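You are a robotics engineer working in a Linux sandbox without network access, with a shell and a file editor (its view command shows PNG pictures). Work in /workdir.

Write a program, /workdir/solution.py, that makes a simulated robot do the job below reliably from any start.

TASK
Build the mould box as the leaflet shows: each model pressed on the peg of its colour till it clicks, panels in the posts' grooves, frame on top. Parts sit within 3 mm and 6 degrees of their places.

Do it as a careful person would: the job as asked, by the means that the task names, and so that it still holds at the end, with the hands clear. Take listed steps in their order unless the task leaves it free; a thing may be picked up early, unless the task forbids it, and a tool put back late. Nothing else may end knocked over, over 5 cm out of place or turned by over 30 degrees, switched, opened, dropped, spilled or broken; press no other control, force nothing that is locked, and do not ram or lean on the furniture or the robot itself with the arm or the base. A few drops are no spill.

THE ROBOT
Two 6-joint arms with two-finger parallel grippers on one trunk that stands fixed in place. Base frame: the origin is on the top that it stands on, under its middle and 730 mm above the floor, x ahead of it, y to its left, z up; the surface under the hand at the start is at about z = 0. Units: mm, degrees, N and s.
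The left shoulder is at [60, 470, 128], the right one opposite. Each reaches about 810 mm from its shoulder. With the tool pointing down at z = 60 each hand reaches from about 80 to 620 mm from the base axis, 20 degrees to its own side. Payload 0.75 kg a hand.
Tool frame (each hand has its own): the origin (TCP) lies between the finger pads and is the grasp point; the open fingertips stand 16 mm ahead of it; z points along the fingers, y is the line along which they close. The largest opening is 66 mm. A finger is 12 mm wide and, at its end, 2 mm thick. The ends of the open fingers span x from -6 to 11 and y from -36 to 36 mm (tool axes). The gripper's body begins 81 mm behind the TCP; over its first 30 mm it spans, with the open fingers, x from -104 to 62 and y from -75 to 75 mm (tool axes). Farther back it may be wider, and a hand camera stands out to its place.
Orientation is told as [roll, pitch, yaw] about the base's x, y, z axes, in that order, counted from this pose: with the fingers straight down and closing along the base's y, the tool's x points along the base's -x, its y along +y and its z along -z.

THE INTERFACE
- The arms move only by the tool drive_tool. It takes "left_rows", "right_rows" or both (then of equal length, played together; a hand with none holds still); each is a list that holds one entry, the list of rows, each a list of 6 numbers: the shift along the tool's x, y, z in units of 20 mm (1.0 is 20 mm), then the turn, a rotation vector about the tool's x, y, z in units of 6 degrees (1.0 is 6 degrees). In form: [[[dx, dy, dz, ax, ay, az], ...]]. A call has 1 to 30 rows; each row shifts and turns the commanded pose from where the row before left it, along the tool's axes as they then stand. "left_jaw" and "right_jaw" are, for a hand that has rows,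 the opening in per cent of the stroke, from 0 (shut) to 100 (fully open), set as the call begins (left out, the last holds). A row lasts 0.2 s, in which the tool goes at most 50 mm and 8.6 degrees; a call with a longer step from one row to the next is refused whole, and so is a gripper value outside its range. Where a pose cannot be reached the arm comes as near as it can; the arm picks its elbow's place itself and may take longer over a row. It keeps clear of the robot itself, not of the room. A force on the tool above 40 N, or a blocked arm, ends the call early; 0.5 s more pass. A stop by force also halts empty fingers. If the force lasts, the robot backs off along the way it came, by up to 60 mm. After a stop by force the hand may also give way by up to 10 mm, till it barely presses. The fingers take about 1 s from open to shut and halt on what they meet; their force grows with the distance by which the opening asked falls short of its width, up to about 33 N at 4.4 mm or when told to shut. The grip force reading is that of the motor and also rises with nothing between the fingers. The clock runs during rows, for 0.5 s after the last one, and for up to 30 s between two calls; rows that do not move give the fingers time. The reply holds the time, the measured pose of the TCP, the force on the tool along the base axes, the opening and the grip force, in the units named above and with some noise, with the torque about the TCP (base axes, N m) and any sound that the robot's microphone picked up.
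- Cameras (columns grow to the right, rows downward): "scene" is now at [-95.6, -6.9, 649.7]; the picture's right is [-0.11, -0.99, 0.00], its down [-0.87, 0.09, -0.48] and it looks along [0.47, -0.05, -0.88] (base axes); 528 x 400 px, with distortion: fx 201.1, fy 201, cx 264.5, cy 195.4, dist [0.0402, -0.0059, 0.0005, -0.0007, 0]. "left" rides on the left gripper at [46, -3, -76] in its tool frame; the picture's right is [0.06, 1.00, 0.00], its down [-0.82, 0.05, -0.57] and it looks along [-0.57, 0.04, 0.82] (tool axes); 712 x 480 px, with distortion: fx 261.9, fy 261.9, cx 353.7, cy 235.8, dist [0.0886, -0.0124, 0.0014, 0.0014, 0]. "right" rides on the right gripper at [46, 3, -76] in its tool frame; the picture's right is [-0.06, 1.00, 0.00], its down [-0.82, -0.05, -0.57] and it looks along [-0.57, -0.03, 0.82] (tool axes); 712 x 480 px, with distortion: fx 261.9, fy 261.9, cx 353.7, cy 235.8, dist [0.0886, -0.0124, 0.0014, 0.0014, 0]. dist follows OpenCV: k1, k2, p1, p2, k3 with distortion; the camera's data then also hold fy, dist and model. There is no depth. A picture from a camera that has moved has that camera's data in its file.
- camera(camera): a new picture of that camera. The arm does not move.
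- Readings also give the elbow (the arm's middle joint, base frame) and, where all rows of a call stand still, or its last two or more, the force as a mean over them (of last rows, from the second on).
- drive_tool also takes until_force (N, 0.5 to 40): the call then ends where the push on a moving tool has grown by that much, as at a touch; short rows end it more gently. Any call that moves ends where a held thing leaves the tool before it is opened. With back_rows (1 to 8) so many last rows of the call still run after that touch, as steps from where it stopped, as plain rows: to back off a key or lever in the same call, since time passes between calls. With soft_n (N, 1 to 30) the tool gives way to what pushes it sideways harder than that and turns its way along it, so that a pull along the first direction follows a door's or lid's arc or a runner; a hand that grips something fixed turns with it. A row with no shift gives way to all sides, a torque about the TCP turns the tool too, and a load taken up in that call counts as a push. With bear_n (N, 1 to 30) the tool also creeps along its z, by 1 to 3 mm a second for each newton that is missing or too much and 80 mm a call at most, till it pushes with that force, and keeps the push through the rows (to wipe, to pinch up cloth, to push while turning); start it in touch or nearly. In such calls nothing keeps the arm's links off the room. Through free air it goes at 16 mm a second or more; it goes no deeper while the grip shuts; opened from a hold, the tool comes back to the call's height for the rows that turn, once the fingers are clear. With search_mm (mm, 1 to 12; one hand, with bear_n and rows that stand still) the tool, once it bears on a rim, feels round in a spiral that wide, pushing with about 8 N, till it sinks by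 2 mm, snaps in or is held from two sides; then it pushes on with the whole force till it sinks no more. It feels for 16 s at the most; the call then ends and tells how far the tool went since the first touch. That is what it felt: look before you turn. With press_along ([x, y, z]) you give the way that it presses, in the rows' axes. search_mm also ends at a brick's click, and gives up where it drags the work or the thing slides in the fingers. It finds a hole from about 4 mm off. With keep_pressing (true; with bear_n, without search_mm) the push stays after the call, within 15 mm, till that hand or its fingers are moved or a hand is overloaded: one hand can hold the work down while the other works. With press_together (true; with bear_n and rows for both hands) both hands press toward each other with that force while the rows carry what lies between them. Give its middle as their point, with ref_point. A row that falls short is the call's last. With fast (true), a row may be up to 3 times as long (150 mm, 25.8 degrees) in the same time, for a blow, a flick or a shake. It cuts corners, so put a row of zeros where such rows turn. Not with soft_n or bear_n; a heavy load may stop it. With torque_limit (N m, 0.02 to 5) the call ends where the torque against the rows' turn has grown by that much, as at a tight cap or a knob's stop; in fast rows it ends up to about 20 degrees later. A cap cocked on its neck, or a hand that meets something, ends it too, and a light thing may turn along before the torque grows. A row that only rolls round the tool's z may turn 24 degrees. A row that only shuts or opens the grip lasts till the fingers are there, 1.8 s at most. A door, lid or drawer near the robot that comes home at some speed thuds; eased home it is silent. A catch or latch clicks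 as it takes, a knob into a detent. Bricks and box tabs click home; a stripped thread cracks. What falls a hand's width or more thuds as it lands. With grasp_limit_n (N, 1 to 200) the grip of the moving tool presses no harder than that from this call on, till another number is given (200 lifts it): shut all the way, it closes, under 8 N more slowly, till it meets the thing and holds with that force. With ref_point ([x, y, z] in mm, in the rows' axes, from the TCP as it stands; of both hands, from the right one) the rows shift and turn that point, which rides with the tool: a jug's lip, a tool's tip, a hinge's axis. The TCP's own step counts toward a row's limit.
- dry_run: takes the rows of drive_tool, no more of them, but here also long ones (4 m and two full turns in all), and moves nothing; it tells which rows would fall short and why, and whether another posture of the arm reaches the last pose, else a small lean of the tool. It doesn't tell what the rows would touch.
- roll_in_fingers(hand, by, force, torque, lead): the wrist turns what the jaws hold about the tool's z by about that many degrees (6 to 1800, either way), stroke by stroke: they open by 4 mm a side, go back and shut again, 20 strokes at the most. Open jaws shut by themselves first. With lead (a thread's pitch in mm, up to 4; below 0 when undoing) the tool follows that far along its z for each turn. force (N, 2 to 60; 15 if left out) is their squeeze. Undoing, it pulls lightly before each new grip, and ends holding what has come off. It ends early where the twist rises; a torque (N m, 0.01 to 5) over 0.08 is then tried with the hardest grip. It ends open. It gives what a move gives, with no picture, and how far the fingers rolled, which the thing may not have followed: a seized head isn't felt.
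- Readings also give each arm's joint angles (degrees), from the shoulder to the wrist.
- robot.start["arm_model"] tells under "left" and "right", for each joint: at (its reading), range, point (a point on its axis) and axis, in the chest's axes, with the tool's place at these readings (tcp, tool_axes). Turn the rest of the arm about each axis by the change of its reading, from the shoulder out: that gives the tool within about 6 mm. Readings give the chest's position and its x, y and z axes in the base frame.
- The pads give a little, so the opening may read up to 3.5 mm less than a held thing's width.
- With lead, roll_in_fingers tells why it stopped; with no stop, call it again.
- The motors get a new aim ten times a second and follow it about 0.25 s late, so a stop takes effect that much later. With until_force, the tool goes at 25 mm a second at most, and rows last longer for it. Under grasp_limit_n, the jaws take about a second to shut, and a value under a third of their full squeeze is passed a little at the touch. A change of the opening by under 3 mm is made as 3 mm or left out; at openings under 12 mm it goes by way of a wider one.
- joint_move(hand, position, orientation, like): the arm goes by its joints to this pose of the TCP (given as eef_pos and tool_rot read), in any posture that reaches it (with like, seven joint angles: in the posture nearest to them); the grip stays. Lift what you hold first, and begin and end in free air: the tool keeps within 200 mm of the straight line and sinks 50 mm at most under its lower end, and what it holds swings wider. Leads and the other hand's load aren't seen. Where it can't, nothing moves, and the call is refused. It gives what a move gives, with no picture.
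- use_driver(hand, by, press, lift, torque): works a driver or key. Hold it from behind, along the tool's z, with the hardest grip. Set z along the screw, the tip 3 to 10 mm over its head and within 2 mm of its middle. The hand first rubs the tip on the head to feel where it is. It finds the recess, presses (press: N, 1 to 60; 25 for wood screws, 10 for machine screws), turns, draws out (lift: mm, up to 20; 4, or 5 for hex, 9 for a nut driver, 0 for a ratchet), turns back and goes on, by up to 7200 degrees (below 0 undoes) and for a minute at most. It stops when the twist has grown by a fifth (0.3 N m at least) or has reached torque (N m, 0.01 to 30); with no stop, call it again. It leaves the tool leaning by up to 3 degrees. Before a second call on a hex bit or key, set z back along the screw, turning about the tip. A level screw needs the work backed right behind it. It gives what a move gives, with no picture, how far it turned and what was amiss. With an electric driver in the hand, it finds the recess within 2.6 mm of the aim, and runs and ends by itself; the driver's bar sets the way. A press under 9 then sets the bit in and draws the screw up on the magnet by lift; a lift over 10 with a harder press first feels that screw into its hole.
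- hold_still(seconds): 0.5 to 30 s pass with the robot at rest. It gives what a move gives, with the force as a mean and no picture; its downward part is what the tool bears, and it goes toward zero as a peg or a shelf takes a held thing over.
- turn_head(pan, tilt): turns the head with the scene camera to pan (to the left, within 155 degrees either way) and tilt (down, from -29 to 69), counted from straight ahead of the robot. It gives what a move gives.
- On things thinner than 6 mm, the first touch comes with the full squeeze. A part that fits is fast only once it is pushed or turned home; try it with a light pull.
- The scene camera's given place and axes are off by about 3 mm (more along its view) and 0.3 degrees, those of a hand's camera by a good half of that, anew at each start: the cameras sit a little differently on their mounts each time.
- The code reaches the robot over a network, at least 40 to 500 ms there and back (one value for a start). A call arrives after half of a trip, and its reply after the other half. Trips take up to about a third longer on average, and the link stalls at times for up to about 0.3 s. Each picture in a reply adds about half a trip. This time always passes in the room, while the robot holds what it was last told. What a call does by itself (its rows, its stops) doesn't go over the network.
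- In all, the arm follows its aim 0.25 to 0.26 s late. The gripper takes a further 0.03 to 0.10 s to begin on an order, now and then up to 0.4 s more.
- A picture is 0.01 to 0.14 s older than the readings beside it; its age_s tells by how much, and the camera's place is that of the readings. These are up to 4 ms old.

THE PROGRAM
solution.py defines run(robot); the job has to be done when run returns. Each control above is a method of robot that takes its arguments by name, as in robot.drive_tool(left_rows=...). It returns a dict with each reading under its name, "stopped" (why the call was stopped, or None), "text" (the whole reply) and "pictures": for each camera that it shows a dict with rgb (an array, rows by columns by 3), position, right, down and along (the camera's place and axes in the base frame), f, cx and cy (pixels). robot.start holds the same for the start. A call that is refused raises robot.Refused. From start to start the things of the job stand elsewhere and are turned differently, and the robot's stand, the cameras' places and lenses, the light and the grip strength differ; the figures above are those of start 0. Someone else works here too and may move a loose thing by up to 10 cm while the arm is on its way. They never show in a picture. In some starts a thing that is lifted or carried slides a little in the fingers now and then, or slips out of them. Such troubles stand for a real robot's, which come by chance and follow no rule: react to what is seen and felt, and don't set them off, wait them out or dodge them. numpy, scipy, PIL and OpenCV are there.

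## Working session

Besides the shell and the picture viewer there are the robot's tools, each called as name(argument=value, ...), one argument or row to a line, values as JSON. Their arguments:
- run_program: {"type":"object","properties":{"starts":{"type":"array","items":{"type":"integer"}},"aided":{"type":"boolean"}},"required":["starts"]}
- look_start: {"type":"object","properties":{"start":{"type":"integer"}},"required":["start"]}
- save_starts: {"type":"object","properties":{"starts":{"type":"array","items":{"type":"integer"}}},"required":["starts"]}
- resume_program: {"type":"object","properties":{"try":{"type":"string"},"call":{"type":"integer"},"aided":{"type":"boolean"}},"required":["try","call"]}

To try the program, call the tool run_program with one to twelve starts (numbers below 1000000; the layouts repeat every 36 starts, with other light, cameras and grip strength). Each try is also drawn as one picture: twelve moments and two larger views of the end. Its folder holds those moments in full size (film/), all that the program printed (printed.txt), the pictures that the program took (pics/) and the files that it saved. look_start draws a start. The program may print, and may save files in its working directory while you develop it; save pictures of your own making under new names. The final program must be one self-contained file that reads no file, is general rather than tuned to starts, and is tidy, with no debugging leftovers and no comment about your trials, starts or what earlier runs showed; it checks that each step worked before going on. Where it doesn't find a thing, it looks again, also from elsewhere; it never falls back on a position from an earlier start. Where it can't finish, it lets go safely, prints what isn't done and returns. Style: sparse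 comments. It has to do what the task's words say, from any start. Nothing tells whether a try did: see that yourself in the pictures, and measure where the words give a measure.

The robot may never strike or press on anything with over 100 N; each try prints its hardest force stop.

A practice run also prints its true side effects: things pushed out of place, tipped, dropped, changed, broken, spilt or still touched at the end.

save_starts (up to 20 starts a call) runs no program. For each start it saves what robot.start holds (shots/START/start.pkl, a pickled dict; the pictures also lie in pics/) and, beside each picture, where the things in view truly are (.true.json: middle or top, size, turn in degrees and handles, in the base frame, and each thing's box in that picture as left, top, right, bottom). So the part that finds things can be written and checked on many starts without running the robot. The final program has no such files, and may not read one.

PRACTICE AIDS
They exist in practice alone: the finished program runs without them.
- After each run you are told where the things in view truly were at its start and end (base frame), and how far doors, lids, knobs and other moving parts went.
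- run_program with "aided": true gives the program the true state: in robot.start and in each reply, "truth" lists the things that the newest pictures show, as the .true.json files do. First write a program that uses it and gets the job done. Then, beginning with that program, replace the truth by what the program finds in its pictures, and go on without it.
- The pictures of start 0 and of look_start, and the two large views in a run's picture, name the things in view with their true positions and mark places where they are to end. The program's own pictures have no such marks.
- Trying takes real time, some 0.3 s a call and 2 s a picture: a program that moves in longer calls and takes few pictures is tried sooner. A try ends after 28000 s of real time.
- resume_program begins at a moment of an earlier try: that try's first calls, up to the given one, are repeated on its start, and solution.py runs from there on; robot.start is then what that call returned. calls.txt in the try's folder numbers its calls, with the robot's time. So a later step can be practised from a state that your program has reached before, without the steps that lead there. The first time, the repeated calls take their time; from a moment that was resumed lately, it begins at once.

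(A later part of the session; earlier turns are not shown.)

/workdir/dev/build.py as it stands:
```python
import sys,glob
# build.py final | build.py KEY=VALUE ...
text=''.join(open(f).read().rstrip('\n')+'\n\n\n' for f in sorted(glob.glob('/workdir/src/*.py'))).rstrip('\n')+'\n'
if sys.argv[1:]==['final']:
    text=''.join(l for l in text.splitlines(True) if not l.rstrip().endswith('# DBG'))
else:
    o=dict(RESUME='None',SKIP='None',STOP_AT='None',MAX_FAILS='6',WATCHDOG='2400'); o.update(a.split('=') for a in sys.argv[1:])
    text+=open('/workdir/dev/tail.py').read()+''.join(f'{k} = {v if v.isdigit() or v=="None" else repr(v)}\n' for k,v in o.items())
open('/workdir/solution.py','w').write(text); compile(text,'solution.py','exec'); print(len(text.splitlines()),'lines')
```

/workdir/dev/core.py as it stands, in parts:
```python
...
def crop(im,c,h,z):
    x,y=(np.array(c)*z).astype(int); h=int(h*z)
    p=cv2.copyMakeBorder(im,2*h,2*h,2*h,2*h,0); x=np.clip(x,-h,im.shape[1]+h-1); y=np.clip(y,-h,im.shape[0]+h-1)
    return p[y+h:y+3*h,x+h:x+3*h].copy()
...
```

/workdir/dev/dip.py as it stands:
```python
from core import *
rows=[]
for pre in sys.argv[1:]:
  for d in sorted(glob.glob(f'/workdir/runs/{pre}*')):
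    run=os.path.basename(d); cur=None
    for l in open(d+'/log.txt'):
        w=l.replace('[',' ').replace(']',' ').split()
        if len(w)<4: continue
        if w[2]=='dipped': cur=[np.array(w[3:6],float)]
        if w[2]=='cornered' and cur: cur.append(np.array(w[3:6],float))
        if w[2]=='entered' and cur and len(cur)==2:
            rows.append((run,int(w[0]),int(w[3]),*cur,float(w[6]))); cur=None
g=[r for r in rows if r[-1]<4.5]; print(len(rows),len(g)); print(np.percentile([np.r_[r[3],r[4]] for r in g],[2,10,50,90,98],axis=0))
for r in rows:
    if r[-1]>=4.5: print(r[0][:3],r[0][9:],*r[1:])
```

```bash
cd /workdir && sleep 130; cat /tmp/mock4.txt; ls dev
```

```text
body.pkl
build.py
bundle.py
calfit.py
calset.pkl
calset.py
cam1.py
cen.py
core.py
dip.py
drops.py
e1.py
e2.py
e3.py
e4.py
e5.py
e6.py
ed.py
exp1.py
exp2.py
exp3.py
exp4.py
exp5.py
exp6.py
exp7.py
fake.py
fits.py
fric.py
fric2.py
fric3.py
gbase.py
ggrip.py
gmodel.py
gpost.py
grest.py
held.py
hs.py
ih2.py
ih3.py
ih4.py
ikfit.py
inhand.pkl
inhand.py
ins.py
j1.py
j2.py
j3.py
j4.py
j5.py
j6.py
lag1.py
lag2.py
lg.sh
lib0.py
lib1.py
m1.py
mkheld.py
mock.py
noise.py
pan.py
plans.py
plantest.py
prof.pkl
prof.py
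prof2.py
pz.py
ramp.py
rp.py
scn.py
seat.py
seated.py
show.py
st1.py
stretch.py
t.py
t1.py
t2.py
t3.py
tab.py
tail.py
top.py
twinset.pkl
twinset.py
v0.py
walls.py
watch.py
why.py
```

```bash
cd /workdir && for i in $(seq 1 40); do if pgrep -f dev/mock.py >/dev/null; then sleep 10; else break; fi; done; cat /tmp/mock4.txt
```

```text
the long panel won't go into its place
The mould box is built.
calls 451 sim 1122.0 real 194 cpu 199
post 0.0; post 0.4; post 0.2; post 1.0; short panel 0.1; short panel 0.4; long panel 0.1; long panel 0.2; frame 0.3; buoy 0.2; cask 0.2; capstan 0.3; 
```

```bash
cd /workdir && python3 dev/build.py MAX_FAILS=12 WATCHDOG=4000 && cp -r src src_027
```

```text
2080 lines
```

run_program(
  starts=[39,40,41,42,43,44,45,47,48,49,50,51],
  aided=true,
)

```text
start 39: the program ran to its end; ended at 1167 s after 399 calls; force stops 0; side effects: none; picture: runs/027_start39/film.png
truly, at the start (base frame, mm): mould base middle [326.0, -18.0, 12.0], turned -15.0 degrees; corner post middle [223.0, 230.0, 36.0], turned 135.0 degrees; corner post middle [165.0, -78.0, 36.0], turned 128.0 degrees; corner post middle [150.0, 213.0, 36.0], turned 68.0 degrees; corner post middle [263.0, 293.0, 36.0], turned -28.0 degrees; short side panel middle [302.0, 186.0, 34.0], turned -73.0 degrees; short side panel middle [336.0, 197.0, 34.0], turned -73.0 degrees; long side panel middle [371.0, 208.0, 34.0], turned -73.0 degrees; long side panel middle [405.0, 219.0, 34.0], turned -73.0 degrees; tie frame middle [408.0, -265.0, 6.0], turned -105.0 degrees; model buoy middle [126.0, -183.0, 13.0], turned 117.0 degrees; model cask middle [156.0, -376.0, 11.0], turned 123.0 degrees; model capstan middle [284.0, -275.0, 12.0], turned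 91.0 degrees; slotted block middle [354.0, 202.0, 11.0], turned -73.0 degrees; mould box leaflet middle [617.0, 1.0, 133.0], turned -89.0 degrees; model paint pot middle [662.0, 306.0, 24.0], turned -78.0 degrees
truly, at the end (base frame, mm): mould base middle [325.0, -17.0, 12.0], turned -15.0 degrees; corner post middle [244.0, -47.0, 42.0], turned 165.0 degrees; corner post middle [380.0, -84.0, 42.0], turned -105.0 degrees; corner post middle [406.0, 13.0, 42.0], turned -15.0 degrees; corner post middle [271.0, 50.0, 42.0], turned 75.0 degrees; short side panel middle [393.0, -36.0, 42.0], turned -105.0 degrees; short side panel middle [258.0, 1.0, 42.0], turned 75.0 degrees; long side panel middle [312.0, -65.0, 42.0], turned 165.0 degrees; long side panel middle [338.0, 32.0, 42.0], turned -15.0 degrees; tie frame middle [326.0, -16.0, 74.0], turned -15.0 degrees; model buoy middle [289.0, -7.0, 36.0], turned -163.0 degrees; model cask middle [325.0, -17.0, 34.0], turned 73.0 degrees; model capstan middle [362.0, -27.0, 34.0], turned -42.0 degrees; lamp mast middle [335.0, 490.0, 27.0], turned -90.0 degrees; tug funnel middle [320.0, 565.0, 20.0], turned -90.0 degrees; wheelhouse roof middle [245.0, 475.0, 9.0], turned -100.0 degrees
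the buoy doesn't lie as it did
The mould box is built.
calls 399 sim 1166.6 real 1778 cpu 260

start 40: the program ran to its end; ended at 1109 s after 405 calls; force stops 0; side effects: none; picture: runs/027_start40/film.png
truly, at the start (base frame, mm): mould base middle [207.0, -86.0, 12.0], turned -174.0 degrees; corner post middle [286.0, 376.0, 36.0], turned -52.0 degrees; corner post middle [245.0, 303.0, 36.0], turned 85.0 degrees; corner post middle [323.0, 27.0, 36.0], turned 92.0 degrees; corner post middle [105.0, 275.0, 36.0], turned 177.0 degrees; short side panel middle [246.0, 221.0, 34.0], turned -83.0 degrees; short side panel middle [281.0, 225.0, 34.0], turned -83.0 degrees; long side panel middle [317.0, 230.0, 34.0], turned -83.0 degrees; long side panel middle [353.0, 234.0, 34.0], turned -83.0 degrees; tie frame middle [374.0, -353.0, 6.0], turned -95.0 degrees; model buoy middle [15.0, -132.0, 13.0], turned -2.0 degrees; model cask middle [296.0, -213.0, 11.0], turned 85.0 degrees; model capstan middle [355.0, 96.0, 12.0], turned 158.0 degrees; slotted block middle [299.0, 228.0, 11.0], turned -83.0 degrees; mould box leaflet middle [531.0, -1.0, 133.0], turned -87.0 degrees; silicone tub middle [600.0, -320.0, 65.0], turned -90.0 degrees
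truly, at the end (base frame, mm): mould base middle [207.0, -86.0, 12.0], turned -173.0 degrees; corner post middle [131.0, -44.0, 42.0], turned 96.0 degrees; corner post middle [282.0, -128.0, 42.0], turned -83.0 degrees; corner post middle [142.0, -144.0, 42.0], turned -173.0 degrees; corner post middle [271.0, -29.0, 42.0], turned 7.0 degrees; short side panel middle [136.0, -94.0, 42.0], turned -84.0 degrees; short side panel middle [276.0, -78.0, 42.0], turned 96.0 degrees; long side panel middle [212.0, -136.0, 42.0], turned 7.0 degrees; long side panel middle [201.0, -36.0, 42.0], turned -174.0 degrees; tie frame middle [206.0, -86.0, 74.0], turned -174.0 degrees; model buoy middle [244.0, -82.0, 36.0], turned -9.0 degrees; model cask middle [207.0, -86.0, 34.0], turned -175.0 degrees; model capstan middle [169.0, -90.0, 34.0], turned -157.0 degrees; lamp mast middle [285.0, 540.0, 27.0], turned -90.0 degrees; anchor windlass middle [365.0, 535.0, 12.0], turned -104.0 degrees; wheelhouse roof middle [195.0, 525.0, 9.0], turned -100.0 degrees
the post doesn't lie as it did
The mould box is built.
calls 405 sim 1108.6 real 1613 cpu 159

start 41: the program ran to its end; ended at 1087 s after 378 calls; force stops 0; side effects: none; picture: runs/027_start41/film.png
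truly, at the start (base frame, mm): mould base middle [208.0, -80.0, 12.0], turned 73.0 degrees; corner post middle [239.0, 69.0, 36.0], turned 168.0 degrees; corner post middle [27.0, 82.0, 36.0], turned 84.0 degrees; corner post middle [250.0, 321.0, 36.0], turned -59.0 degrees; corner post middle [168.0, 91.0, 36.0], turned -79.0 degrees; short side panel middle [269.0, 172.0, 34.0], turned -90.0 degrees; short side panel middle [305.0, 172.0, 34.0], turned -90.0 degrees; long side panel middle [341.0, 172.0, 34.0], turned -90.0 degrees; long side panel middle [377.0, 172.0, 34.0], turned -90.0 degrees; tie frame middle [291.0, -425.0, 6.0], turned 151.0 degrees; model buoy middle [366.0, -269.0, 13.0], turned 33.0 degrees; model cask middle [145.0, -274.0, 11.0], turned 60.0 degrees; model capstan middle [295.0, -238.0, 12.0], turned -77.0 degrees; slotted block middle [323.0, 172.0, 11.0], turned -90.0 degrees; mould box leaflet middle [549.0, -58.0, 133.0], turned -93.0 degrees; model paint pot middle [612.0, 256.0, 24.0], turned -78.0 degrees
truly, at the end (base frame, mm): mould base middle [208.0, -80.0, 12.0], turned 73.0 degrees; corner post middle [236.0, -161.0, 42.0], turned -107.0 degrees; corner post middle [140.0, -132.0, 42.0], turned 164.0 degrees; corner post middle [181.0, 2.0, 42.0], turned 73.0 degrees; corner post middle [277.0, -27.0, 42.0], turned -17.0 degrees; short side panel middle [229.0, -13.0, 42.0], turned 163.0 degrees; long side panel middle [256.0, -94.0, 42.0], turned 73.0 degrees; long side panel middle [160.0, -65.0, 42.0], turned 73.0 degrees; tie frame middle [208.0, -79.0, 74.0], turned 73.0 degrees; model buoy middle [197.0, -116.0, 36.0], turned -178.0 degrees; model cask middle [208.0, -80.0, 34.0], turned -145.0 degrees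; model capstan middle [219.0, -44.0, 34.0], turned 14.0 degrees; tug funnel middle [270.0, 515.0, 20.0], turned -90.0 degrees; tug funnel middle [340.0, 510.0, 20.0], turned -90.0 degrees; lamp mast middle [285.0, 440.0, 27.0], turned -90.0 degrees; anchor windlass middle [365.0, 435.0, 12.0], turned -104.0 degrees
The mould box is built.
calls 378 sim 1087.3 real 1590 cpu 170

start 42: the program ran to its end; ended at 1179 s after 388 calls; force stops 0; side effects: none; picture: runs/027_start42/film.png
truly, at the start (base frame, mm): mould base middle [332.0, -46.0, 12.0], turned -19.0 degrees; corner post middle [16.0, 213.0, 36.0], turned -69.0 degrees; corner post middle [433.0, 265.0, 36.0], turned -69.0 degrees; corner post middle [188.0, 203.0, 36.0], turned 58.0 degrees; corner post middle [209.0, 263.0, 36.0], turned 79.0 degrees; short side panel middle [265.0, 211.0, 34.0], turned -88.0 degrees; short side panel middle [301.0, 213.0, 34.0], turned -88.0 degrees; long side panel middle [337.0, 214.0, 34.0], turned -88.0 degrees; long side panel middle [373.0, 215.0, 34.0], turned -88.0 degrees; tie frame middle [321.0, -298.0, 6.0], turned 137.0 degrees; model buoy middle [99.0, -211.0, 13.0], turned 19.0 degrees; model cask middle [23.0, -193.0, 11.0], turned -172.0 degrees; model capstan middle [138.0, -132.0, 12.0], turned -84.0 degrees; slotted block middle [319.0, 213.0, 11.0], turned -88.0 degrees; mould box leaflet middle [565.0, -3.0, 133.0], turned -91.0 degrees; silicone tub middle [600.0, -320.0, 65.0], turned -90.0 degrees
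truly, at the end (base frame, mm): mould base middle [332.0, -45.0, 12.0], turned -18.0 degrees; corner post middle [414.0, -19.0, 42.0], turned -18.0 degrees; corner post middle [281.0, 24.0, 42.0], turned 72.0 degrees; corner post middle [383.0, -115.0, 42.0], turned -108.0 degrees; corner post middle [249.0, -70.0, 42.0], turned 162.0 degrees; short side panel middle [399.0, -68.0, 42.0], turned -108.0 degrees; short side panel middle [265.0, -23.0, 42.0], turned -108.0 degrees; long side panel middle [315.0, -92.0, 42.0], turned 162.0 degrees; long side panel middle [347.0, 2.0, 42.0], turned 162.0 degrees; tie frame middle [332.0, -45.0, 74.0], turned -18.0 degrees; model buoy middle [296.0, -33.0, 36.0], turned 142.0 degrees; model cask middle [332.0, -45.0, 34.0], turned 147.0 degrees; model capstan middle [368.0, -57.0, 34.0], turned -54.0 degrees; lamp mast middle [285.0, 540.0, 27.0], turned -90.0 degrees; anchor windlass middle [365.0, 535.0, 12.0], turned -104.0 degrees; wheelhouse roof middle [195.0, 525.0, 9.0], turned -100.0 degrees
the capstan isn't where it was
the post doesn't lie as it did
the post doesn't lie as it did
The mould box is built.
calls 388 sim 1179.0 real 1740 cpu 185

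start 43: the program ran to its end; ended at 1171 s after 404 calls; force stops 0; side effects: none; picture: runs/027_start43/film.png
truly, at the start (base frame, mm): mould base middle [350.0, -122.0, 12.0], turned -16.0 degrees; corner post middle [410.0, 342.0, 36.0], turned -65.0 degrees; corner post middle [551.0, 263.0, 36.0], turned -79.0 degrees; corner post middle [214.0, 214.0, 36.0], turned 117.0 degrees; corner post middle [376.0, 79.0, 36.0], turned 87.0 degrees; short side panel middle [302.0, 233.0, 34.0], turned -108.0 degrees; short side panel middle [337.0, 222.0, 34.0], turned -108.0 degrees; long side panel middle [371.0, 211.0, 34.0], turned -108.0 degrees; long side panel middle [405.0, 199.0, 34.0], turned -108.0 degrees; tie frame middle [353.0, -400.0, 6.0], turned 100.0 degrees; model buoy middle [241.0, -277.0, 13.0], turned 178.0 degrees; model cask middle [164.0, -213.0, 11.0], turned -36.0 degrees; model capstan middle [147.0, -16.0, 12.0], turned 43.0 degrees; slotted block middle [354.0, 216.0, 11.0], turned -108.0 degrees; mould box leaflet middle [599.0, -95.0, 133.0], turned -91.0 degrees; model paint pot middle [662.0, 306.0, 24.0], turned -78.0 degrees
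truly, at the end (base frame, mm): mould base middle [349.0, -120.0, 12.0], turned -18.0 degrees; corner post middle [297.0, -50.0, 42.0], turned 72.0 degrees; corner post middle [267.0, -146.0, 42.0], turned 162.0 degrees; corner post middle [400.0, -189.0, 42.0], turned -108.0 degrees; corner post middle [431.0, -93.0, 42.0], turned -19.0 degrees; short side panel middle [282.0, -98.0, 42.0], turned 72.0 degrees; short side panel middle [415.0, -141.0, 42.0], turned 72.0 degrees; long side panel middle [363.0, -71.0, 42.0], turned 162.0 degrees; long side panel middle [333.0, -167.0, 42.0], turned 162.0 degrees; tie frame middle [348.0, -119.0, 74.0], turned -18.0 degrees; model cask middle [349.0, -120.0, 34.0], turned 120.0 degrees; model capstan middle [385.0, -131.0, 34.0], turned -95.0 degrees; lamp mast middle [335.0, 490.0, 27.0], turned -90.0 degrees; wheelhouse roof middle [245.0, 475.0, 9.0], turned -100.0 degrees; tug funnel middle [320.0, 565.0, 20.0], turned -90.0 degrees; tug funnel middle [390.0, 560.0, 20.0], turned -90.0 degrees
The mould box is built.
calls 404 sim 1170.6 real 1676 cpu 152

start 44: the program ran to its end; ended at 1233 s after 449 calls; force stops 0; side effects: none; picture: runs/027_start44/film.png
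truly, at the start (base frame, mm): mould base middle [341.0, -43.0, 12.0], turned -168.0 degrees; corner post middle [211.0, -219.0, 36.0], turned -86.0 degrees; corner post middle [251.0, 90.0, 36.0], turned 32.0 degrees; corner post middle [90.0, 236.0, 36.0], turned 5.0 degrees; corner post middle [302.0, 114.0, 36.0], turned -13.0 degrees; short side panel middle [224.0, 237.0, 34.0], turned -80.0 degrees; short side panel middle [260.0, 243.0, 34.0], turned -80.0 degrees; long side panel middle [295.0, 249.0, 34.0], turned -80.0 degrees; long side panel middle [331.0, 255.0, 34.0], turned -80.0 degrees; tie frame middle [345.0, -251.0, 6.0], turned 95.0 degrees; model buoy middle [88.0, -260.0, 13.0], turned -103.0 degrees; model cask middle [159.0, -185.0, 11.0], turned 25.0 degrees; model capstan middle [162.0, 68.0, 12.0], turned -175.0 degrees; slotted block middle [278.0, 246.0, 11.0], turned -80.0 degrees; mould box leaflet middle [569.0, -10.0, 133.0], turned -90.0 degrees; model paint pot middle [612.0, 356.0, 24.0], turned -78.0 degrees
truly, at the end (base frame, mm): mould base middle [340.0, -42.0, 12.0], turned -167.0 degrees; corner post middle [283.0, -106.0, 42.0], turned -167.0 degrees; corner post middle [420.0, -75.0, 42.0], turned -77.0 degrees; corner post middle [261.0, -8.0, 42.0], turned 103.0 degrees; corner post middle [398.0, 22.0, 42.0], turned 13.0 degrees; short side panel middle [271.0, -58.0, 42.0], turned -77.0 degrees; short side panel middle [409.0, -27.0, 42.0], turned 103.0 degrees; long side panel middle [352.0, -91.0, 42.0], turned 13.0 degrees; long side panel middle [329.0, 7.0, 42.0], turned -168.0 degrees; tie frame middle [341.0, -41.0, 74.0], turned -167.0 degrees; model buoy middle [377.0, -33.0, 36.0], turned 147.0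 degrees; model cask middle [340.0, -42.0, 34.0], turned -169.0 degrees; model capstan middle [303.0, -50.0, 34.0], turned 159.0 degrees; lamp mast middle [285.0, 540.0, 27.0], turned -90.0 degrees; anchor windlass middle [365.0, 535.0, 12.0], turned -104.0 degrees; wheelhouse roof middle [195.0, 525.0, 9.0], turned -100.0 degrees
The mould box is built.
calls 449 sim 1232.5 real 1854 cpu 185

start 45: the program ran to its end; ended at 1009 s after 365 calls; force stops 0; side effects: none; picture: runs/027_start45/film.png
truly, at the start (base frame, mm): mould base middle [216.0, -69.0, 12.0], turned 81.0 degrees; corner post middle [410.0, 149.0, 36.0], turned 88.0 degrees; corner post middle [375.0, -19.0, 36.0], turned -7.0 degrees; corner post middle [394.0, 328.0, 36.0], turned 111.0 degrees; corner post middle [59.0, 60.0, 36.0], turned 154.0 degrees; short side panel middle [249.0, 180.0, 34.0], turned -90.0 degrees; short side panel middle [285.0, 180.0, 34.0], turned -90.0 degrees; long side panel middle [321.0, 180.0, 34.0], turned -90.0 degrees; long side panel middle [357.0, 180.0, 34.0], turned -90.0 degrees; tie frame middle [376.0, -334.0, 6.0], turned 6.0 degrees; model buoy middle [207.0, -324.0, 13.0], turned 38.0 degrees; model cask middle [403.0, -170.0, 11.0], turned 48.0 degrees; model capstan middle [217.0, -425.0, 12.0], turned 88.0 degrees; slotted block middle [303.0, 180.0, 11.0], turned -90.0 degrees; mould box leaflet middle [569.0, -10.0, 133.0], turned -90.0 degrees; silicone tub middle [600.0, -320.0, 65.0], turned -90.0 degrees
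truly, at the end (base frame, mm): mould base middle [216.0, -69.0, 12.0], turned 81.0 degrees; corner post middle [177.0, 8.0, 42.0], turned 81.0 degrees; corner post middle [155.0, -131.0, 42.0], turned 171.0 degrees; corner post middle [276.0, -8.0, 42.0], turned -9.0 degrees; corner post middle [255.0, -146.0, 42.0], turned -99.0 degrees; short side panel middle [227.0, 0.0, 42.0], turned -9.0 degrees; long side panel middle [266.0, -78.0, 42.0], turned 82.0 degrees; long side panel middle [166.0, -62.0, 42.0], turned 81.0 degrees; tie frame middle [215.0, -70.0, 74.0], turned 81.0 degrees; model buoy middle [210.0, -107.0, 36.0], turned -68.0 degrees; model cask middle [216.0, -69.0, 34.0], turned -160.0 degrees; model capstan middle [222.0, -32.0, 34.0], turned 128.0 degrees; lamp mast middle [285.0, 540.0, 27.0], turned -90.0 degrees; anchor windlass middle [365.0, 535.0, 12.0], turned -104.0 degrees; wheelhouse roof middle [195.0, 525.0, 9.0], turned -100.0 degrees; tug funnel middle [340.0, 610.0, 20.0], turned -90.0 degrees
the frame doesn't lie as it did
The mould box is built.
calls 365 sim 1008.6 real 1529 cpu 158

start 47: the program ran to its end; ended at 881 s after 335 calls; force stops 0; side effects: none; picture: runs/027_start47/film.png
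truly, at the start (base frame, mm): mould base middle [387.0, 50.0, 12.0], turned 7.0 degrees; corner post middle [319.0, -97.0, 36.0], turned 32.0 degrees; corner post middle [144.0, -104.0, 36.0], turned 74.0 degrees; corner post middle [42.0, 132.0, 36.0], turned 105.0 degrees; corner post middle [123.0, 285.0, 36.0], turned 99.0 degrees; short side panel middle [219.0, 236.0, 34.0], turned -63.0 degrees; short side panel middle [251.0, 253.0, 34.0], turned -63.0 degrees; long side panel middle [283.0, 269.0, 34.0], turned -63.0 degrees; long side panel middle [315.0, 285.0, 34.0], turned -63.0 degrees; tie frame middle [373.0, -292.0, 6.0], turned -111.0 degrees; model buoy middle [416.0, -103.0, 13.0], turned -86.0 degrees; model cask middle [315.0, -162.0, 11.0], turned 180.0 degrees; model capstan middle [214.0, 53.0, 12.0], turned -51.0 degrees; slotted block middle [267.0, 261.0, 11.0], turned -63.0 degrees; mould box leaflet middle [616.0, 0.0, 133.0], turned -89.0 degrees; wheelhouse roof middle [245.0, 525.0, 9.0], turned -100.0 degrees
truly, at the end (base frame, mm): mould base middle [387.0, 49.0, 12.0], turned 7.0 degrees; corner post middle [462.0, 8.0, 42.0], turned -83.0 degrees; corner post middle [323.0, -9.0, 42.0], turned -173.0 degrees; corner post middle [450.0, 107.0, 42.0], turned 7.0 degrees; corner post middle [311.0, 90.0, 42.0], turned 97.0 degrees; short side panel middle [456.0, 57.0, 42.0], turned -83.0 degrees; short side panel middle [317.0, 40.0, 42.0], turned 97.0 degrees; long side panel middle [392.0, -1.0, 42.0], turned 7.0 degrees; long side panel middle [380.0, 99.0, 42.0], turned 7.0 degrees; tie frame middle [386.0, 48.0, 74.0], turned 7.0 degrees; model buoy middle [349.0, 45.0, 36.0], turned -159.0 degrees; model cask middle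 [387.0, 49.0, 34.0], turned -158.0 degrees; model capstan middle [424.0, 54.0, 34.0], turned -173.0 degrees; lamp mast middle [335.0, 540.0, 27.0], turned -90.0 degrees; wheelhouse roof middle [245.0, 525.0, 9.0], turned -100.0 degrees; tug funnel middle [320.0, 615.0, 20.0], turned -90.0 degrees
The mould box is built.
calls 335 sim 881.2 real 1376 cpu 141

start 48: the program ran to its end; ended at 1208 s after 400 calls; force stops 0; side effects: none; picture: runs/027_start48/film.png
truly, at the start (base frame, mm): mould base middle [317.0, -99.0, 12.0], turned 87.0 degrees; corner post middle [139.0, -64.0, 36.0], turned 79.0 degrees; corner post middle [268.0, 211.0, 36.0], turned -108.0 degrees; corner post middle [177.0, 88.0, 36.0], turned 91.0 degrees; corner post middle [163.0, 28.0, 36.0], turned -27.0 degrees; short side panel middle [344.0, 134.0, 34.0], turned -115.0 degrees; short side panel middle [377.0, 119.0, 34.0], turned -115.0 degrees; long side panel middle [409.0, 104.0, 34.0], turned -115.0 degrees; long side panel middle [442.0, 89.0, 34.0], turned -115.0 degrees; tie frame middle [236.0, -428.0, 6.0], turned -59.0 degrees; model buoy middle [434.0, -194.0, 13.0], turned 9.0 degrees; model cask middle [190.0, -137.0, 11.0], turned 155.0 degrees; model capstan middle [445.0, -16.0, 12.0], turned 118.0 degrees; slotted block middle [393.0, 111.0, 11.0], turned -115.0 degrees; mould box leaflet middle [617.0, -56.0, 133.0], turned -91.0 degrees
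truly, at the end (base frame, mm): mould base middle [317.0, -99.0, 12.0], turned 88.0 degrees; corner post middle [264.0, -167.0, 42.0], turned 178.0 degrees; corner post middle [270.0, -27.0, 42.0], turned 88.0 degrees; corner post middle [365.0, -171.0, 42.0], turned -92.0 degrees; corner post middle [370.0, -31.0, 42.0], turned -2.0 degrees; short side panel middle [320.0, -29.0, 42.0], turned -3.0 degrees; short side panel middle [315.0, -169.0, 42.0], turned 177.0 degrees; long side panel middle [267.0, -97.0, 42.0], turned 87.0 degrees; long side panel middle [367.0, -102.0, 42.0], turned -92.0 degrees; tie frame middle [318.0, -99.0, 74.0], turned 87.0 degrees; model buoy middle [316.0, -137.0, 36.0], turned 110.0 degrees; model cask middle [317.0, -99.0, 34.0], turned 117.0 degrees; model capstan middle [319.0, -61.0, 34.0], turned 116.0 degrees; lamp mast middle [335.0, 490.0, 27.0], turned -90.0 degrees; wheelhouse roof middle [245.0, 475.0, 9.0], turned -100.0 degrees; tug funnel middle [320.0, 565.0, 20.0], turned -90.0 degrees
the buoy doesn't lie as it did
The mould box is built.
calls 400 sim 1207.5 real 1746 cpu 204

start 49: the program ran to its end; ended at 1143 s after 404 calls; force stops 0; side effects: none; picture: runs/027_start49/film.png
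truly, at the start (base frame, mm): mould base middle [201.0, 39.0, 12.0], turned -117.0 degrees; corner post middle [399.0, 7.0, 36.0], turned 124.0 degrees; corner post middle [442.0, 251.0, 36.0], turned -162.0 degrees; corner post middle [394.0, 349.0, 36.0], turned -43.0 degrees; corner post middle [427.0, 155.0, 36.0], turned 50.0 degrees; short side panel middle [270.0, 228.0, 34.0], turned -83.0 degrees; short side panel middle [306.0, 233.0, 34.0], turned -83.0 degrees; long side panel middle [341.0, 237.0, 34.0], turned -83.0 degrees; long side panel middle [377.0, 241.0, 34.0], turned -83.0 degrees; tie frame middle [275.0, -210.0, 6.0], turned 92.0 degrees; model buoy middle [139.0, -243.0, 13.0], turned -154.0 degrees; model cask middle [414.0, -251.0, 11.0], turned 155.0 degrees; model capstan middle [88.0, -309.0, 12.0], turned -12.0 degrees; slotted block middle [323.0, 235.0, 11.0], turned -83.0 degrees; mould box leaflet middle [578.0, -19.0, 133.0], turned -94.0 degrees; model paint pot middle [662.0, 356.0, 24.0], turned -78.0 degrees
truly, at the end (base frame, mm): mould base middle [201.0, 39.0, 12.0], turned -116.0 degrees; corner post middle [215.0, -46.0, 42.0], turned -116.0 degrees; corner post middle [125.0, -3.0, 42.0], turned 154.0 degrees; corner post middle [186.0, 124.0, 42.0], turned 64.0 degrees; corner post middle [276.0, 80.0, 42.0], turned -26.0 degrees; short side panel middle [170.0, -24.0, 42.0], turned -26.0 degrees; short side panel middle [231.0, 102.0, 42.0], turned 154.0 degrees; long side panel middle [246.0, 17.0, 42.0], turned -116.0 degrees; long side panel middle [156.0, 61.0, 42.0], turned -116.0 degrees; tie frame middle [201.0, 39.0, 74.0], turned -116.0 degrees; model buoy middle [217.0, 73.0, 36.0], turned -131.0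 degrees; model cask middle [201.0, 39.0, 34.0], turned -49.0 degrees; model capstan middle [184.0, 5.0, 34.0], turned -70.0 degrees; lamp mast middle [335.0, 540.0, 27.0], turned -90.0 degrees; wheelhouse roof middle [245.0, 525.0, 9.0], turned -100.0 degrees; anchor windlass middle [415.0, 535.0, 12.0], turned -104.0 degrees
the post doesn't lie as it did
the post doesn't lie as it did
The mould box is built.
calls 404 sim 1143.3 real 1666 cpu 195

start 50: the program ran to its end; ended at 1119 s after 385 calls; force stops 0; side effects: none; picture: runs/027_start50/film.png
truly, at the start (base frame, mm): mould base middle [361.0, -26.0, 12.0], turned 90.0 degrees; corner post middle [219.0, 42.0, 36.0], turned 76.0 degrees; corner post middle [153.0, 263.0, 36.0], turned -140.0 degrees; corner post middle [453.0, 139.0, 36.0], turned -115.0 degrees; corner post middle [343.0, 350.0, 36.0], turned -130.0 degrees; short side panel middle [295.0, 199.0, 34.0], turned -91.0 degrees; short side panel middle [331.0, 198.0, 34.0], turned -91.0 degrees; long side panel middle [367.0, 197.0, 34.0], turned -91.0 degrees; long side panel middle [403.0, 197.0, 34.0], turned -91.0 degrees; tie frame middle [332.0, -281.0, 6.0], turned -172.0 degrees; model buoy middle [235.0, -166.0, 13.0], turned 22.0 degrees; model cask middle [125.0, -14.0, 11.0], turned 60.0 degrees; model capstan middle [99.0, -252.0, 12.0], turned -99.0 degrees; slotted block middle [349.0, 198.0, 11.0], turned -91.0 degrees; mould box leaflet middle [604.0, -90.0, 133.0], turned -90.0 degrees; silicone tub middle [650.0, -370.0, 65.0], turned -90.0 degrees
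truly, at the end (base frame, mm): mould base middle [361.0, -26.0, 12.0], turned 90.0 degrees; corner post middle [411.0, -96.0, 42.0], turned -90.0 degrees; corner post middle [310.0, 45.0, 42.0], turned 90.0 degrees; corner post middle [411.0, 45.0, 42.0], turned 0.0 degrees; corner post middle [310.0, -96.0, 42.0], turned -180.0 degrees; short side panel middle [360.0, -96.0, 42.0], turned -180.0 degrees; long side panel middle [310.0, -27.0, 42.0], turned 90.0 degrees; long side panel middle [411.0, -25.0, 42.0], turned 90.0 degrees; tie frame middle [361.0, -25.0, 74.0], turned -90.0 degrees; model buoy middle [361.0, -64.0, 36.0], turned -82.0 degrees; model cask middle [361.0, -26.0, 34.0], turned -161.0 degrees; model capstan middle [360.0, 12.0, 34.0], turned -72.0 degrees; lamp mast middle [335.0, 490.0, 27.0], turned -90.0 degrees; tug funnel middle [320.0, 565.0, 20.0], turned -90.0 degrees; wheelhouse roof middle [245.0, 475.0, 9.0], turned -100.0 degrees; tug funnel middle [390.0, 560.0, 20.0], turned -90.0 degrees
the buoy doesn't lie as it did
the post doesn't lie as it did
The mould box is built.
calls 385 sim 1118.6 real 1693 cpu 209

start 51: the program ran to its end; ended at 1001 s after 377 calls; force stops 0; side effects: none; picture: runs/027_start51/film.png
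truly, at the start (base frame, mm): mould base middle [298.0, -27.0, 12.0], turned 95.0 degrees; corner post middle [220.0, 363.0, 36.0], turned -178.0 degrees; corner post middle [48.0, 284.0, 36.0], turned -80.0 degrees; corner post middle [94.0, -18.0, 36.0], turned 88.0 degrees; corner post middle [175.0, 79.0, 36.0], turned 177.0 degrees; short side panel middle [319.0, 201.0, 34.0], turned -88.0 degrees; short side panel middle [355.0, 203.0, 34.0], turned -88.0 degrees; long side panel middle [391.0, 204.0, 34.0], turned -88.0 degrees; long side panel middle [427.0, 205.0, 34.0], turned -88.0 degrees; tie frame middle [87.0, -223.0, 6.0], turned 166.0 degrees; model buoy middle [159.0, -96.0, 13.0], turned -51.0 degrees; model cask middle [373.0, -236.0, 11.0], turned 115.0 degrees; model capstan middle [242.0, -413.0, 12.0], turned -50.0 degrees; slotted block middle [373.0, 203.0, 11.0], turned -88.0 degrees; mould box leaflet middle [543.0, -96.0, 133.0], turned -89.0 degrees; silicone tub middle [600.0, -370.0, 65.0], turned -90.0 degrees
truly, at the end (base frame, mm): mould base middle [298.0, -27.0, 12.0], turned 95.0 degrees; corner post middle [341.0, 48.0, 42.0], turned 5.0 degrees; corner post middle [242.0, 39.0, 42.0], turned 94.0 degrees; corner post middle [253.0, -100.0, 42.0], turned -175.0 degrees; corner post middle [353.0, -92.0, 42.0], turned -86.0 degrees; short side panel middle [303.0, -96.0, 42.0], turned 4.0 degrees; short side panel middle [292.0, 43.0, 42.0], turned -175.0 degrees; long side panel middle [348.0, -22.0, 42.0], turned 95.0 degrees; long side panel middle [248.0, -31.0, 42.0], turned -86.0 degrees; tie frame middle [297.0, -27.0, 74.0], turned -85.0 degrees; model buoy middle [301.0, -64.0, 36.0], turned 5.0 degrees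; model cask middle [298.0, -27.0, 34.0], turned -174.0 degrees; model capstan middle [295.0, 11.0, 34.0], turned -170.0 degrees; lamp mast middle [285.0, 490.0, 27.0], turned -90.0 degrees; tug funnel middle [270.0, 565.0, 20.0], turned -90.0 degrees; anchor windlass middle [365.0, 485.0, 12.0], turned -104.0 degrees
the buoy doesn't lie as it did
The mould box is built.
calls 377 sim 1001.1 real 1506 cpu 171
```

```bash
cd /workdir && ls runs/027_start41 | grep -v -E '^(fit|state)' ; ls runs/027_start41/film; python3 dev/dip.py 027 | tail -15; python3 dev/cen.py 027 | tail -8
```

```text
calls.txt
film
film.png
lags.pkl
log.txt
pics
printed.txt
replies.pkl
solution.py
00_0s.png
01_27s.png
02_78s.png
03_112s.png
04_151s.png
05_242s.png
06_305s.png
07_450s.png
08_566s.png
09_711s.png
10_996s.png
11_1087s.png
53 47
[[ 6.72  6.91  2.53 10.62 10.39 -1.55]
 [ 7.34  7.27  5.04 10.99 10.82 -1.18]
 [ 8.01  8.14  5.85 11.65 11.85  0.78]
 [ 9.26  9.46  7.12 12.99 12.76  2.77]
 [10.   10.38  7.9  13.44 13.26  4.85]]
027 40 201 0 [8.52 8.09 5.91] [12.53 11.19  5.46] 8.45
027 42 216 0 [7.49 8.65 7.04] [11.26 11.86  6.96] 13.08
027 44 213 0 [6.59 6.48 5.89] [11.79 12.32  3.75] 8.05
027 44 221 1 [8.18 6.83 6.99] [20.51 13.99  6.99] 7.33
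027 44 229 2 [7.32 7.08 4.86] [11.97 12.69  5.27] 7.5
027 44 237 3 [5.67 5.57 5.49] [18.58 13.66  7.  ] 6.93
027 42 310 l try 0 lat -1.5 along -0.1 yaw 0 tilts [0, 0, 1, 1] z 3.46
027_start44 367 stuck high ['0', '4.34', '-1.53', '49.49']
027_start44 378 stuck high ['1', '3.9', '-1.92', '47.89']
027 51 341 s try 0 lat 0.1 along 4.1 yaw 0 tilts [0, 4, 6, 0] z 1.53
48 rms lat,along,yaw [0.76 1.33 0.38]
```

```bash
cd /workdir && python3 -c "
from PIL import Image
for s in (41,43,45,50):
    im=Image.open(f'runs/027_start{s}/film.png'); print(im.size)
print(Image.open('runs/027_start41/film/11_1087s.png').size)
"; cat dev/walls.py; ls runs/027_start41/pics | tail -5; grep -n -E "seated|==" runs/027_start41/log.txt | tail -22 | cut -c1-170
```

```text
(1280, 1000)
(1280, 1000)
(1280, 1000)
(1280, 1000)
(640, 400)
# walls.py RUN from to: true posts and panels in the base's frame at each picture
from core import *
run=sys.argv[1]; R=replies(run); B=None; last={}
for c,r in enumerate(R):
    if not c or r[0]!='camera' or not r[2].get('truth'): continue
    tr=r[2]['truth']
    for t in tr:
        if t['name']=='mould base': B=shift(*t['centre'][:2],16)@rz(t['yaw'])
    if not int(sys.argv[2])<=c<=int(sys.argv[3]): continue
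    out=[]
    for t in tr:
        if any(k in t['name'] for k in ('post','panel','frame')):
            p=apply(inv(B),t['centre'])
            if abs(p[0])<90 and abs(p[1])<70:
                key=(t['name'][:2] if 'post' not in t['name'] else 'P',round(p[0]/70),round(p[1]/50))
                val=(round(p[0]-70*key[1]),round(p[1]-50*key[2]),round(p[2]-26),t['tilt'],round(t['foot_top_z'][0]))
                if key not in last or np.abs(np.subtract(last[key],val)).max()>1: out.append(f'{key[0]}({key[1]},{key[2]}) d{val[:3]} tilt {val[3]} foot {val[4]}'.replace(', ',',')); last[key]=val
    if out: print(c,' | '.join(out))
406_right.png
416_right.json
416_right.png
425_right.json
425_right.png
681: 313  902.6 == short panel
712: 327  943.8 fit 100 seated post 0.59 321 [277.23 -25.29   4.28] [ 0.31 -0.27 -1.65  0.71  0.5  -0.24]
713: 327  943.8 fit 101 seated post 0.63 355 [180.29   2.65   2.08] [-0.55 -0.01 -3.16  0.39 -0.45  0.95]
715: 327  943.8 fit 103 seated short panel 0.87 272 [229.36 -10.93  14.  ] [ 0.54  0.2  -1.58  0.51  0.34 -0.22]
716: 327  943.8 == short panel
738: 338  982.8 == short panel
770: 353 1022.8 fit 110 seated post 0.66 317 [ 139.45 -130.3     2.8 ] [ 0.04  0.1  -2.29 -0.34 -0.81 -0.3 ]
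771: 353 1022.8 fit 111 seated post 0.63 326 [ 234.84 -160.29    2.78] [ 0.04  0.13 -2.25 -0.05  0.65 -0.6 ]
773: 353 1022.8 fit 113 seated short panel 0.95 274 [ 187.06 -145.46   14.35] [-0.05 -0.05 -0.71 -0.27  0.29  0.08]
777: 355 1028.8 fit 115 seated short panel 0.00 0 [ 187.28 -145.86   15.01] [0. 0. 0. 0. 0. 0.]
778: 355 1028.8 fit 116 seated short panel 0.77 204 [228.95 -12.39  15.17] [-0.05 -0.16 -0.52 -0.2   0.19 -0.16]
779: 355 1028.8 fit 117 seated long panel 0.94 391 [255.71 -94.23  15.08] [-0.15 -0.28 -0.4  -0.04 -0.15  0.33]
780: 355 1028.8 fit 118 seated long panel 0.96 366 [160.53 -64.06  14.73] [ 0.12  0.08 -0.49 -0.08 -0.21  0.18]
781: 355 1028.8 fit 119 seated post 0.00 0 [ 139.59 -130.92    4.88] [ 0.  0.  0. -0. -0.  0.]
782: 355 1028.8 fit 120 seated post 0.59 177 [181.43   2.92   4.55] [ 0.12  0.21 -1.01 -0.61 -0.07  0.02]
783: 355 1028.8 fit 121 seated post 0.74 234 [277.11 -27.23   4.48] [ 0.34 -0.14 -1.33 -0.64  0.46  0.64]
784: 355 1028.8 fit 122 seated post 0.65 264 [ 234.36 -160.56    4.49] [-0.69  0.16 -0.65  0.18  0.84  0.58]
788: 357 1036.6 fit 124 seated short panel 0.91 304 [ 187.31 -145.24   14.94] [ 0.12  0.37 -0.83 -0.22  0.12 -0.05]
789: 357 1036.6 fit 125 seated post 0.71 258 [ 139.56 -130.24    4.86] [ 0.04  0.38 -0.83  0.3  -0.44  0.78]
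790: 357 1036.6 == frame
810: 367 1064.4 == frame
833: 377 1080.3 fit 130 seated frame 0.91 1484 [208.26 -77.96  67.46] [ 0.39  1.28 -0.09 -0.15  0.1  -0.02]
```

```bash
cd /workdir && cat > dev/lastpics.py <<'EOF'
# lastpics.py RUN STARTS... : the last hand picture of each try, side by side
import sys,glob
from PIL import Image, ImageDraw
run=sys.argv[1]; S=sys.argv[2:]
W,H=400,270; nc=min(len(S),4 if len(S)>4 else 2)
out=Image.new('RGB',(W*nc,H*((len(S)+nc-1)//nc)))
for i,s in enumerate(S):
    f=sorted(glob.glob(f'/workdir/runs/{run}_start{s}/pics/*.png'),key=lambda p:int(p.split('/')[-1].split('_')[0]))[-1]
    im=Image.open(f).convert('RGB').crop((106,0,606,338)).resize((W,H)); ImageDraw.Draw(im).text((4,4),s,fill=(255,0,0))
    out.paste(im,(W*(i%nc),H*(i//nc)))
out.save('/workdir/view/a.png')
EOF
python3 dev/lastpics.py 027 41 43 45 50
```

```text
(no output)
```

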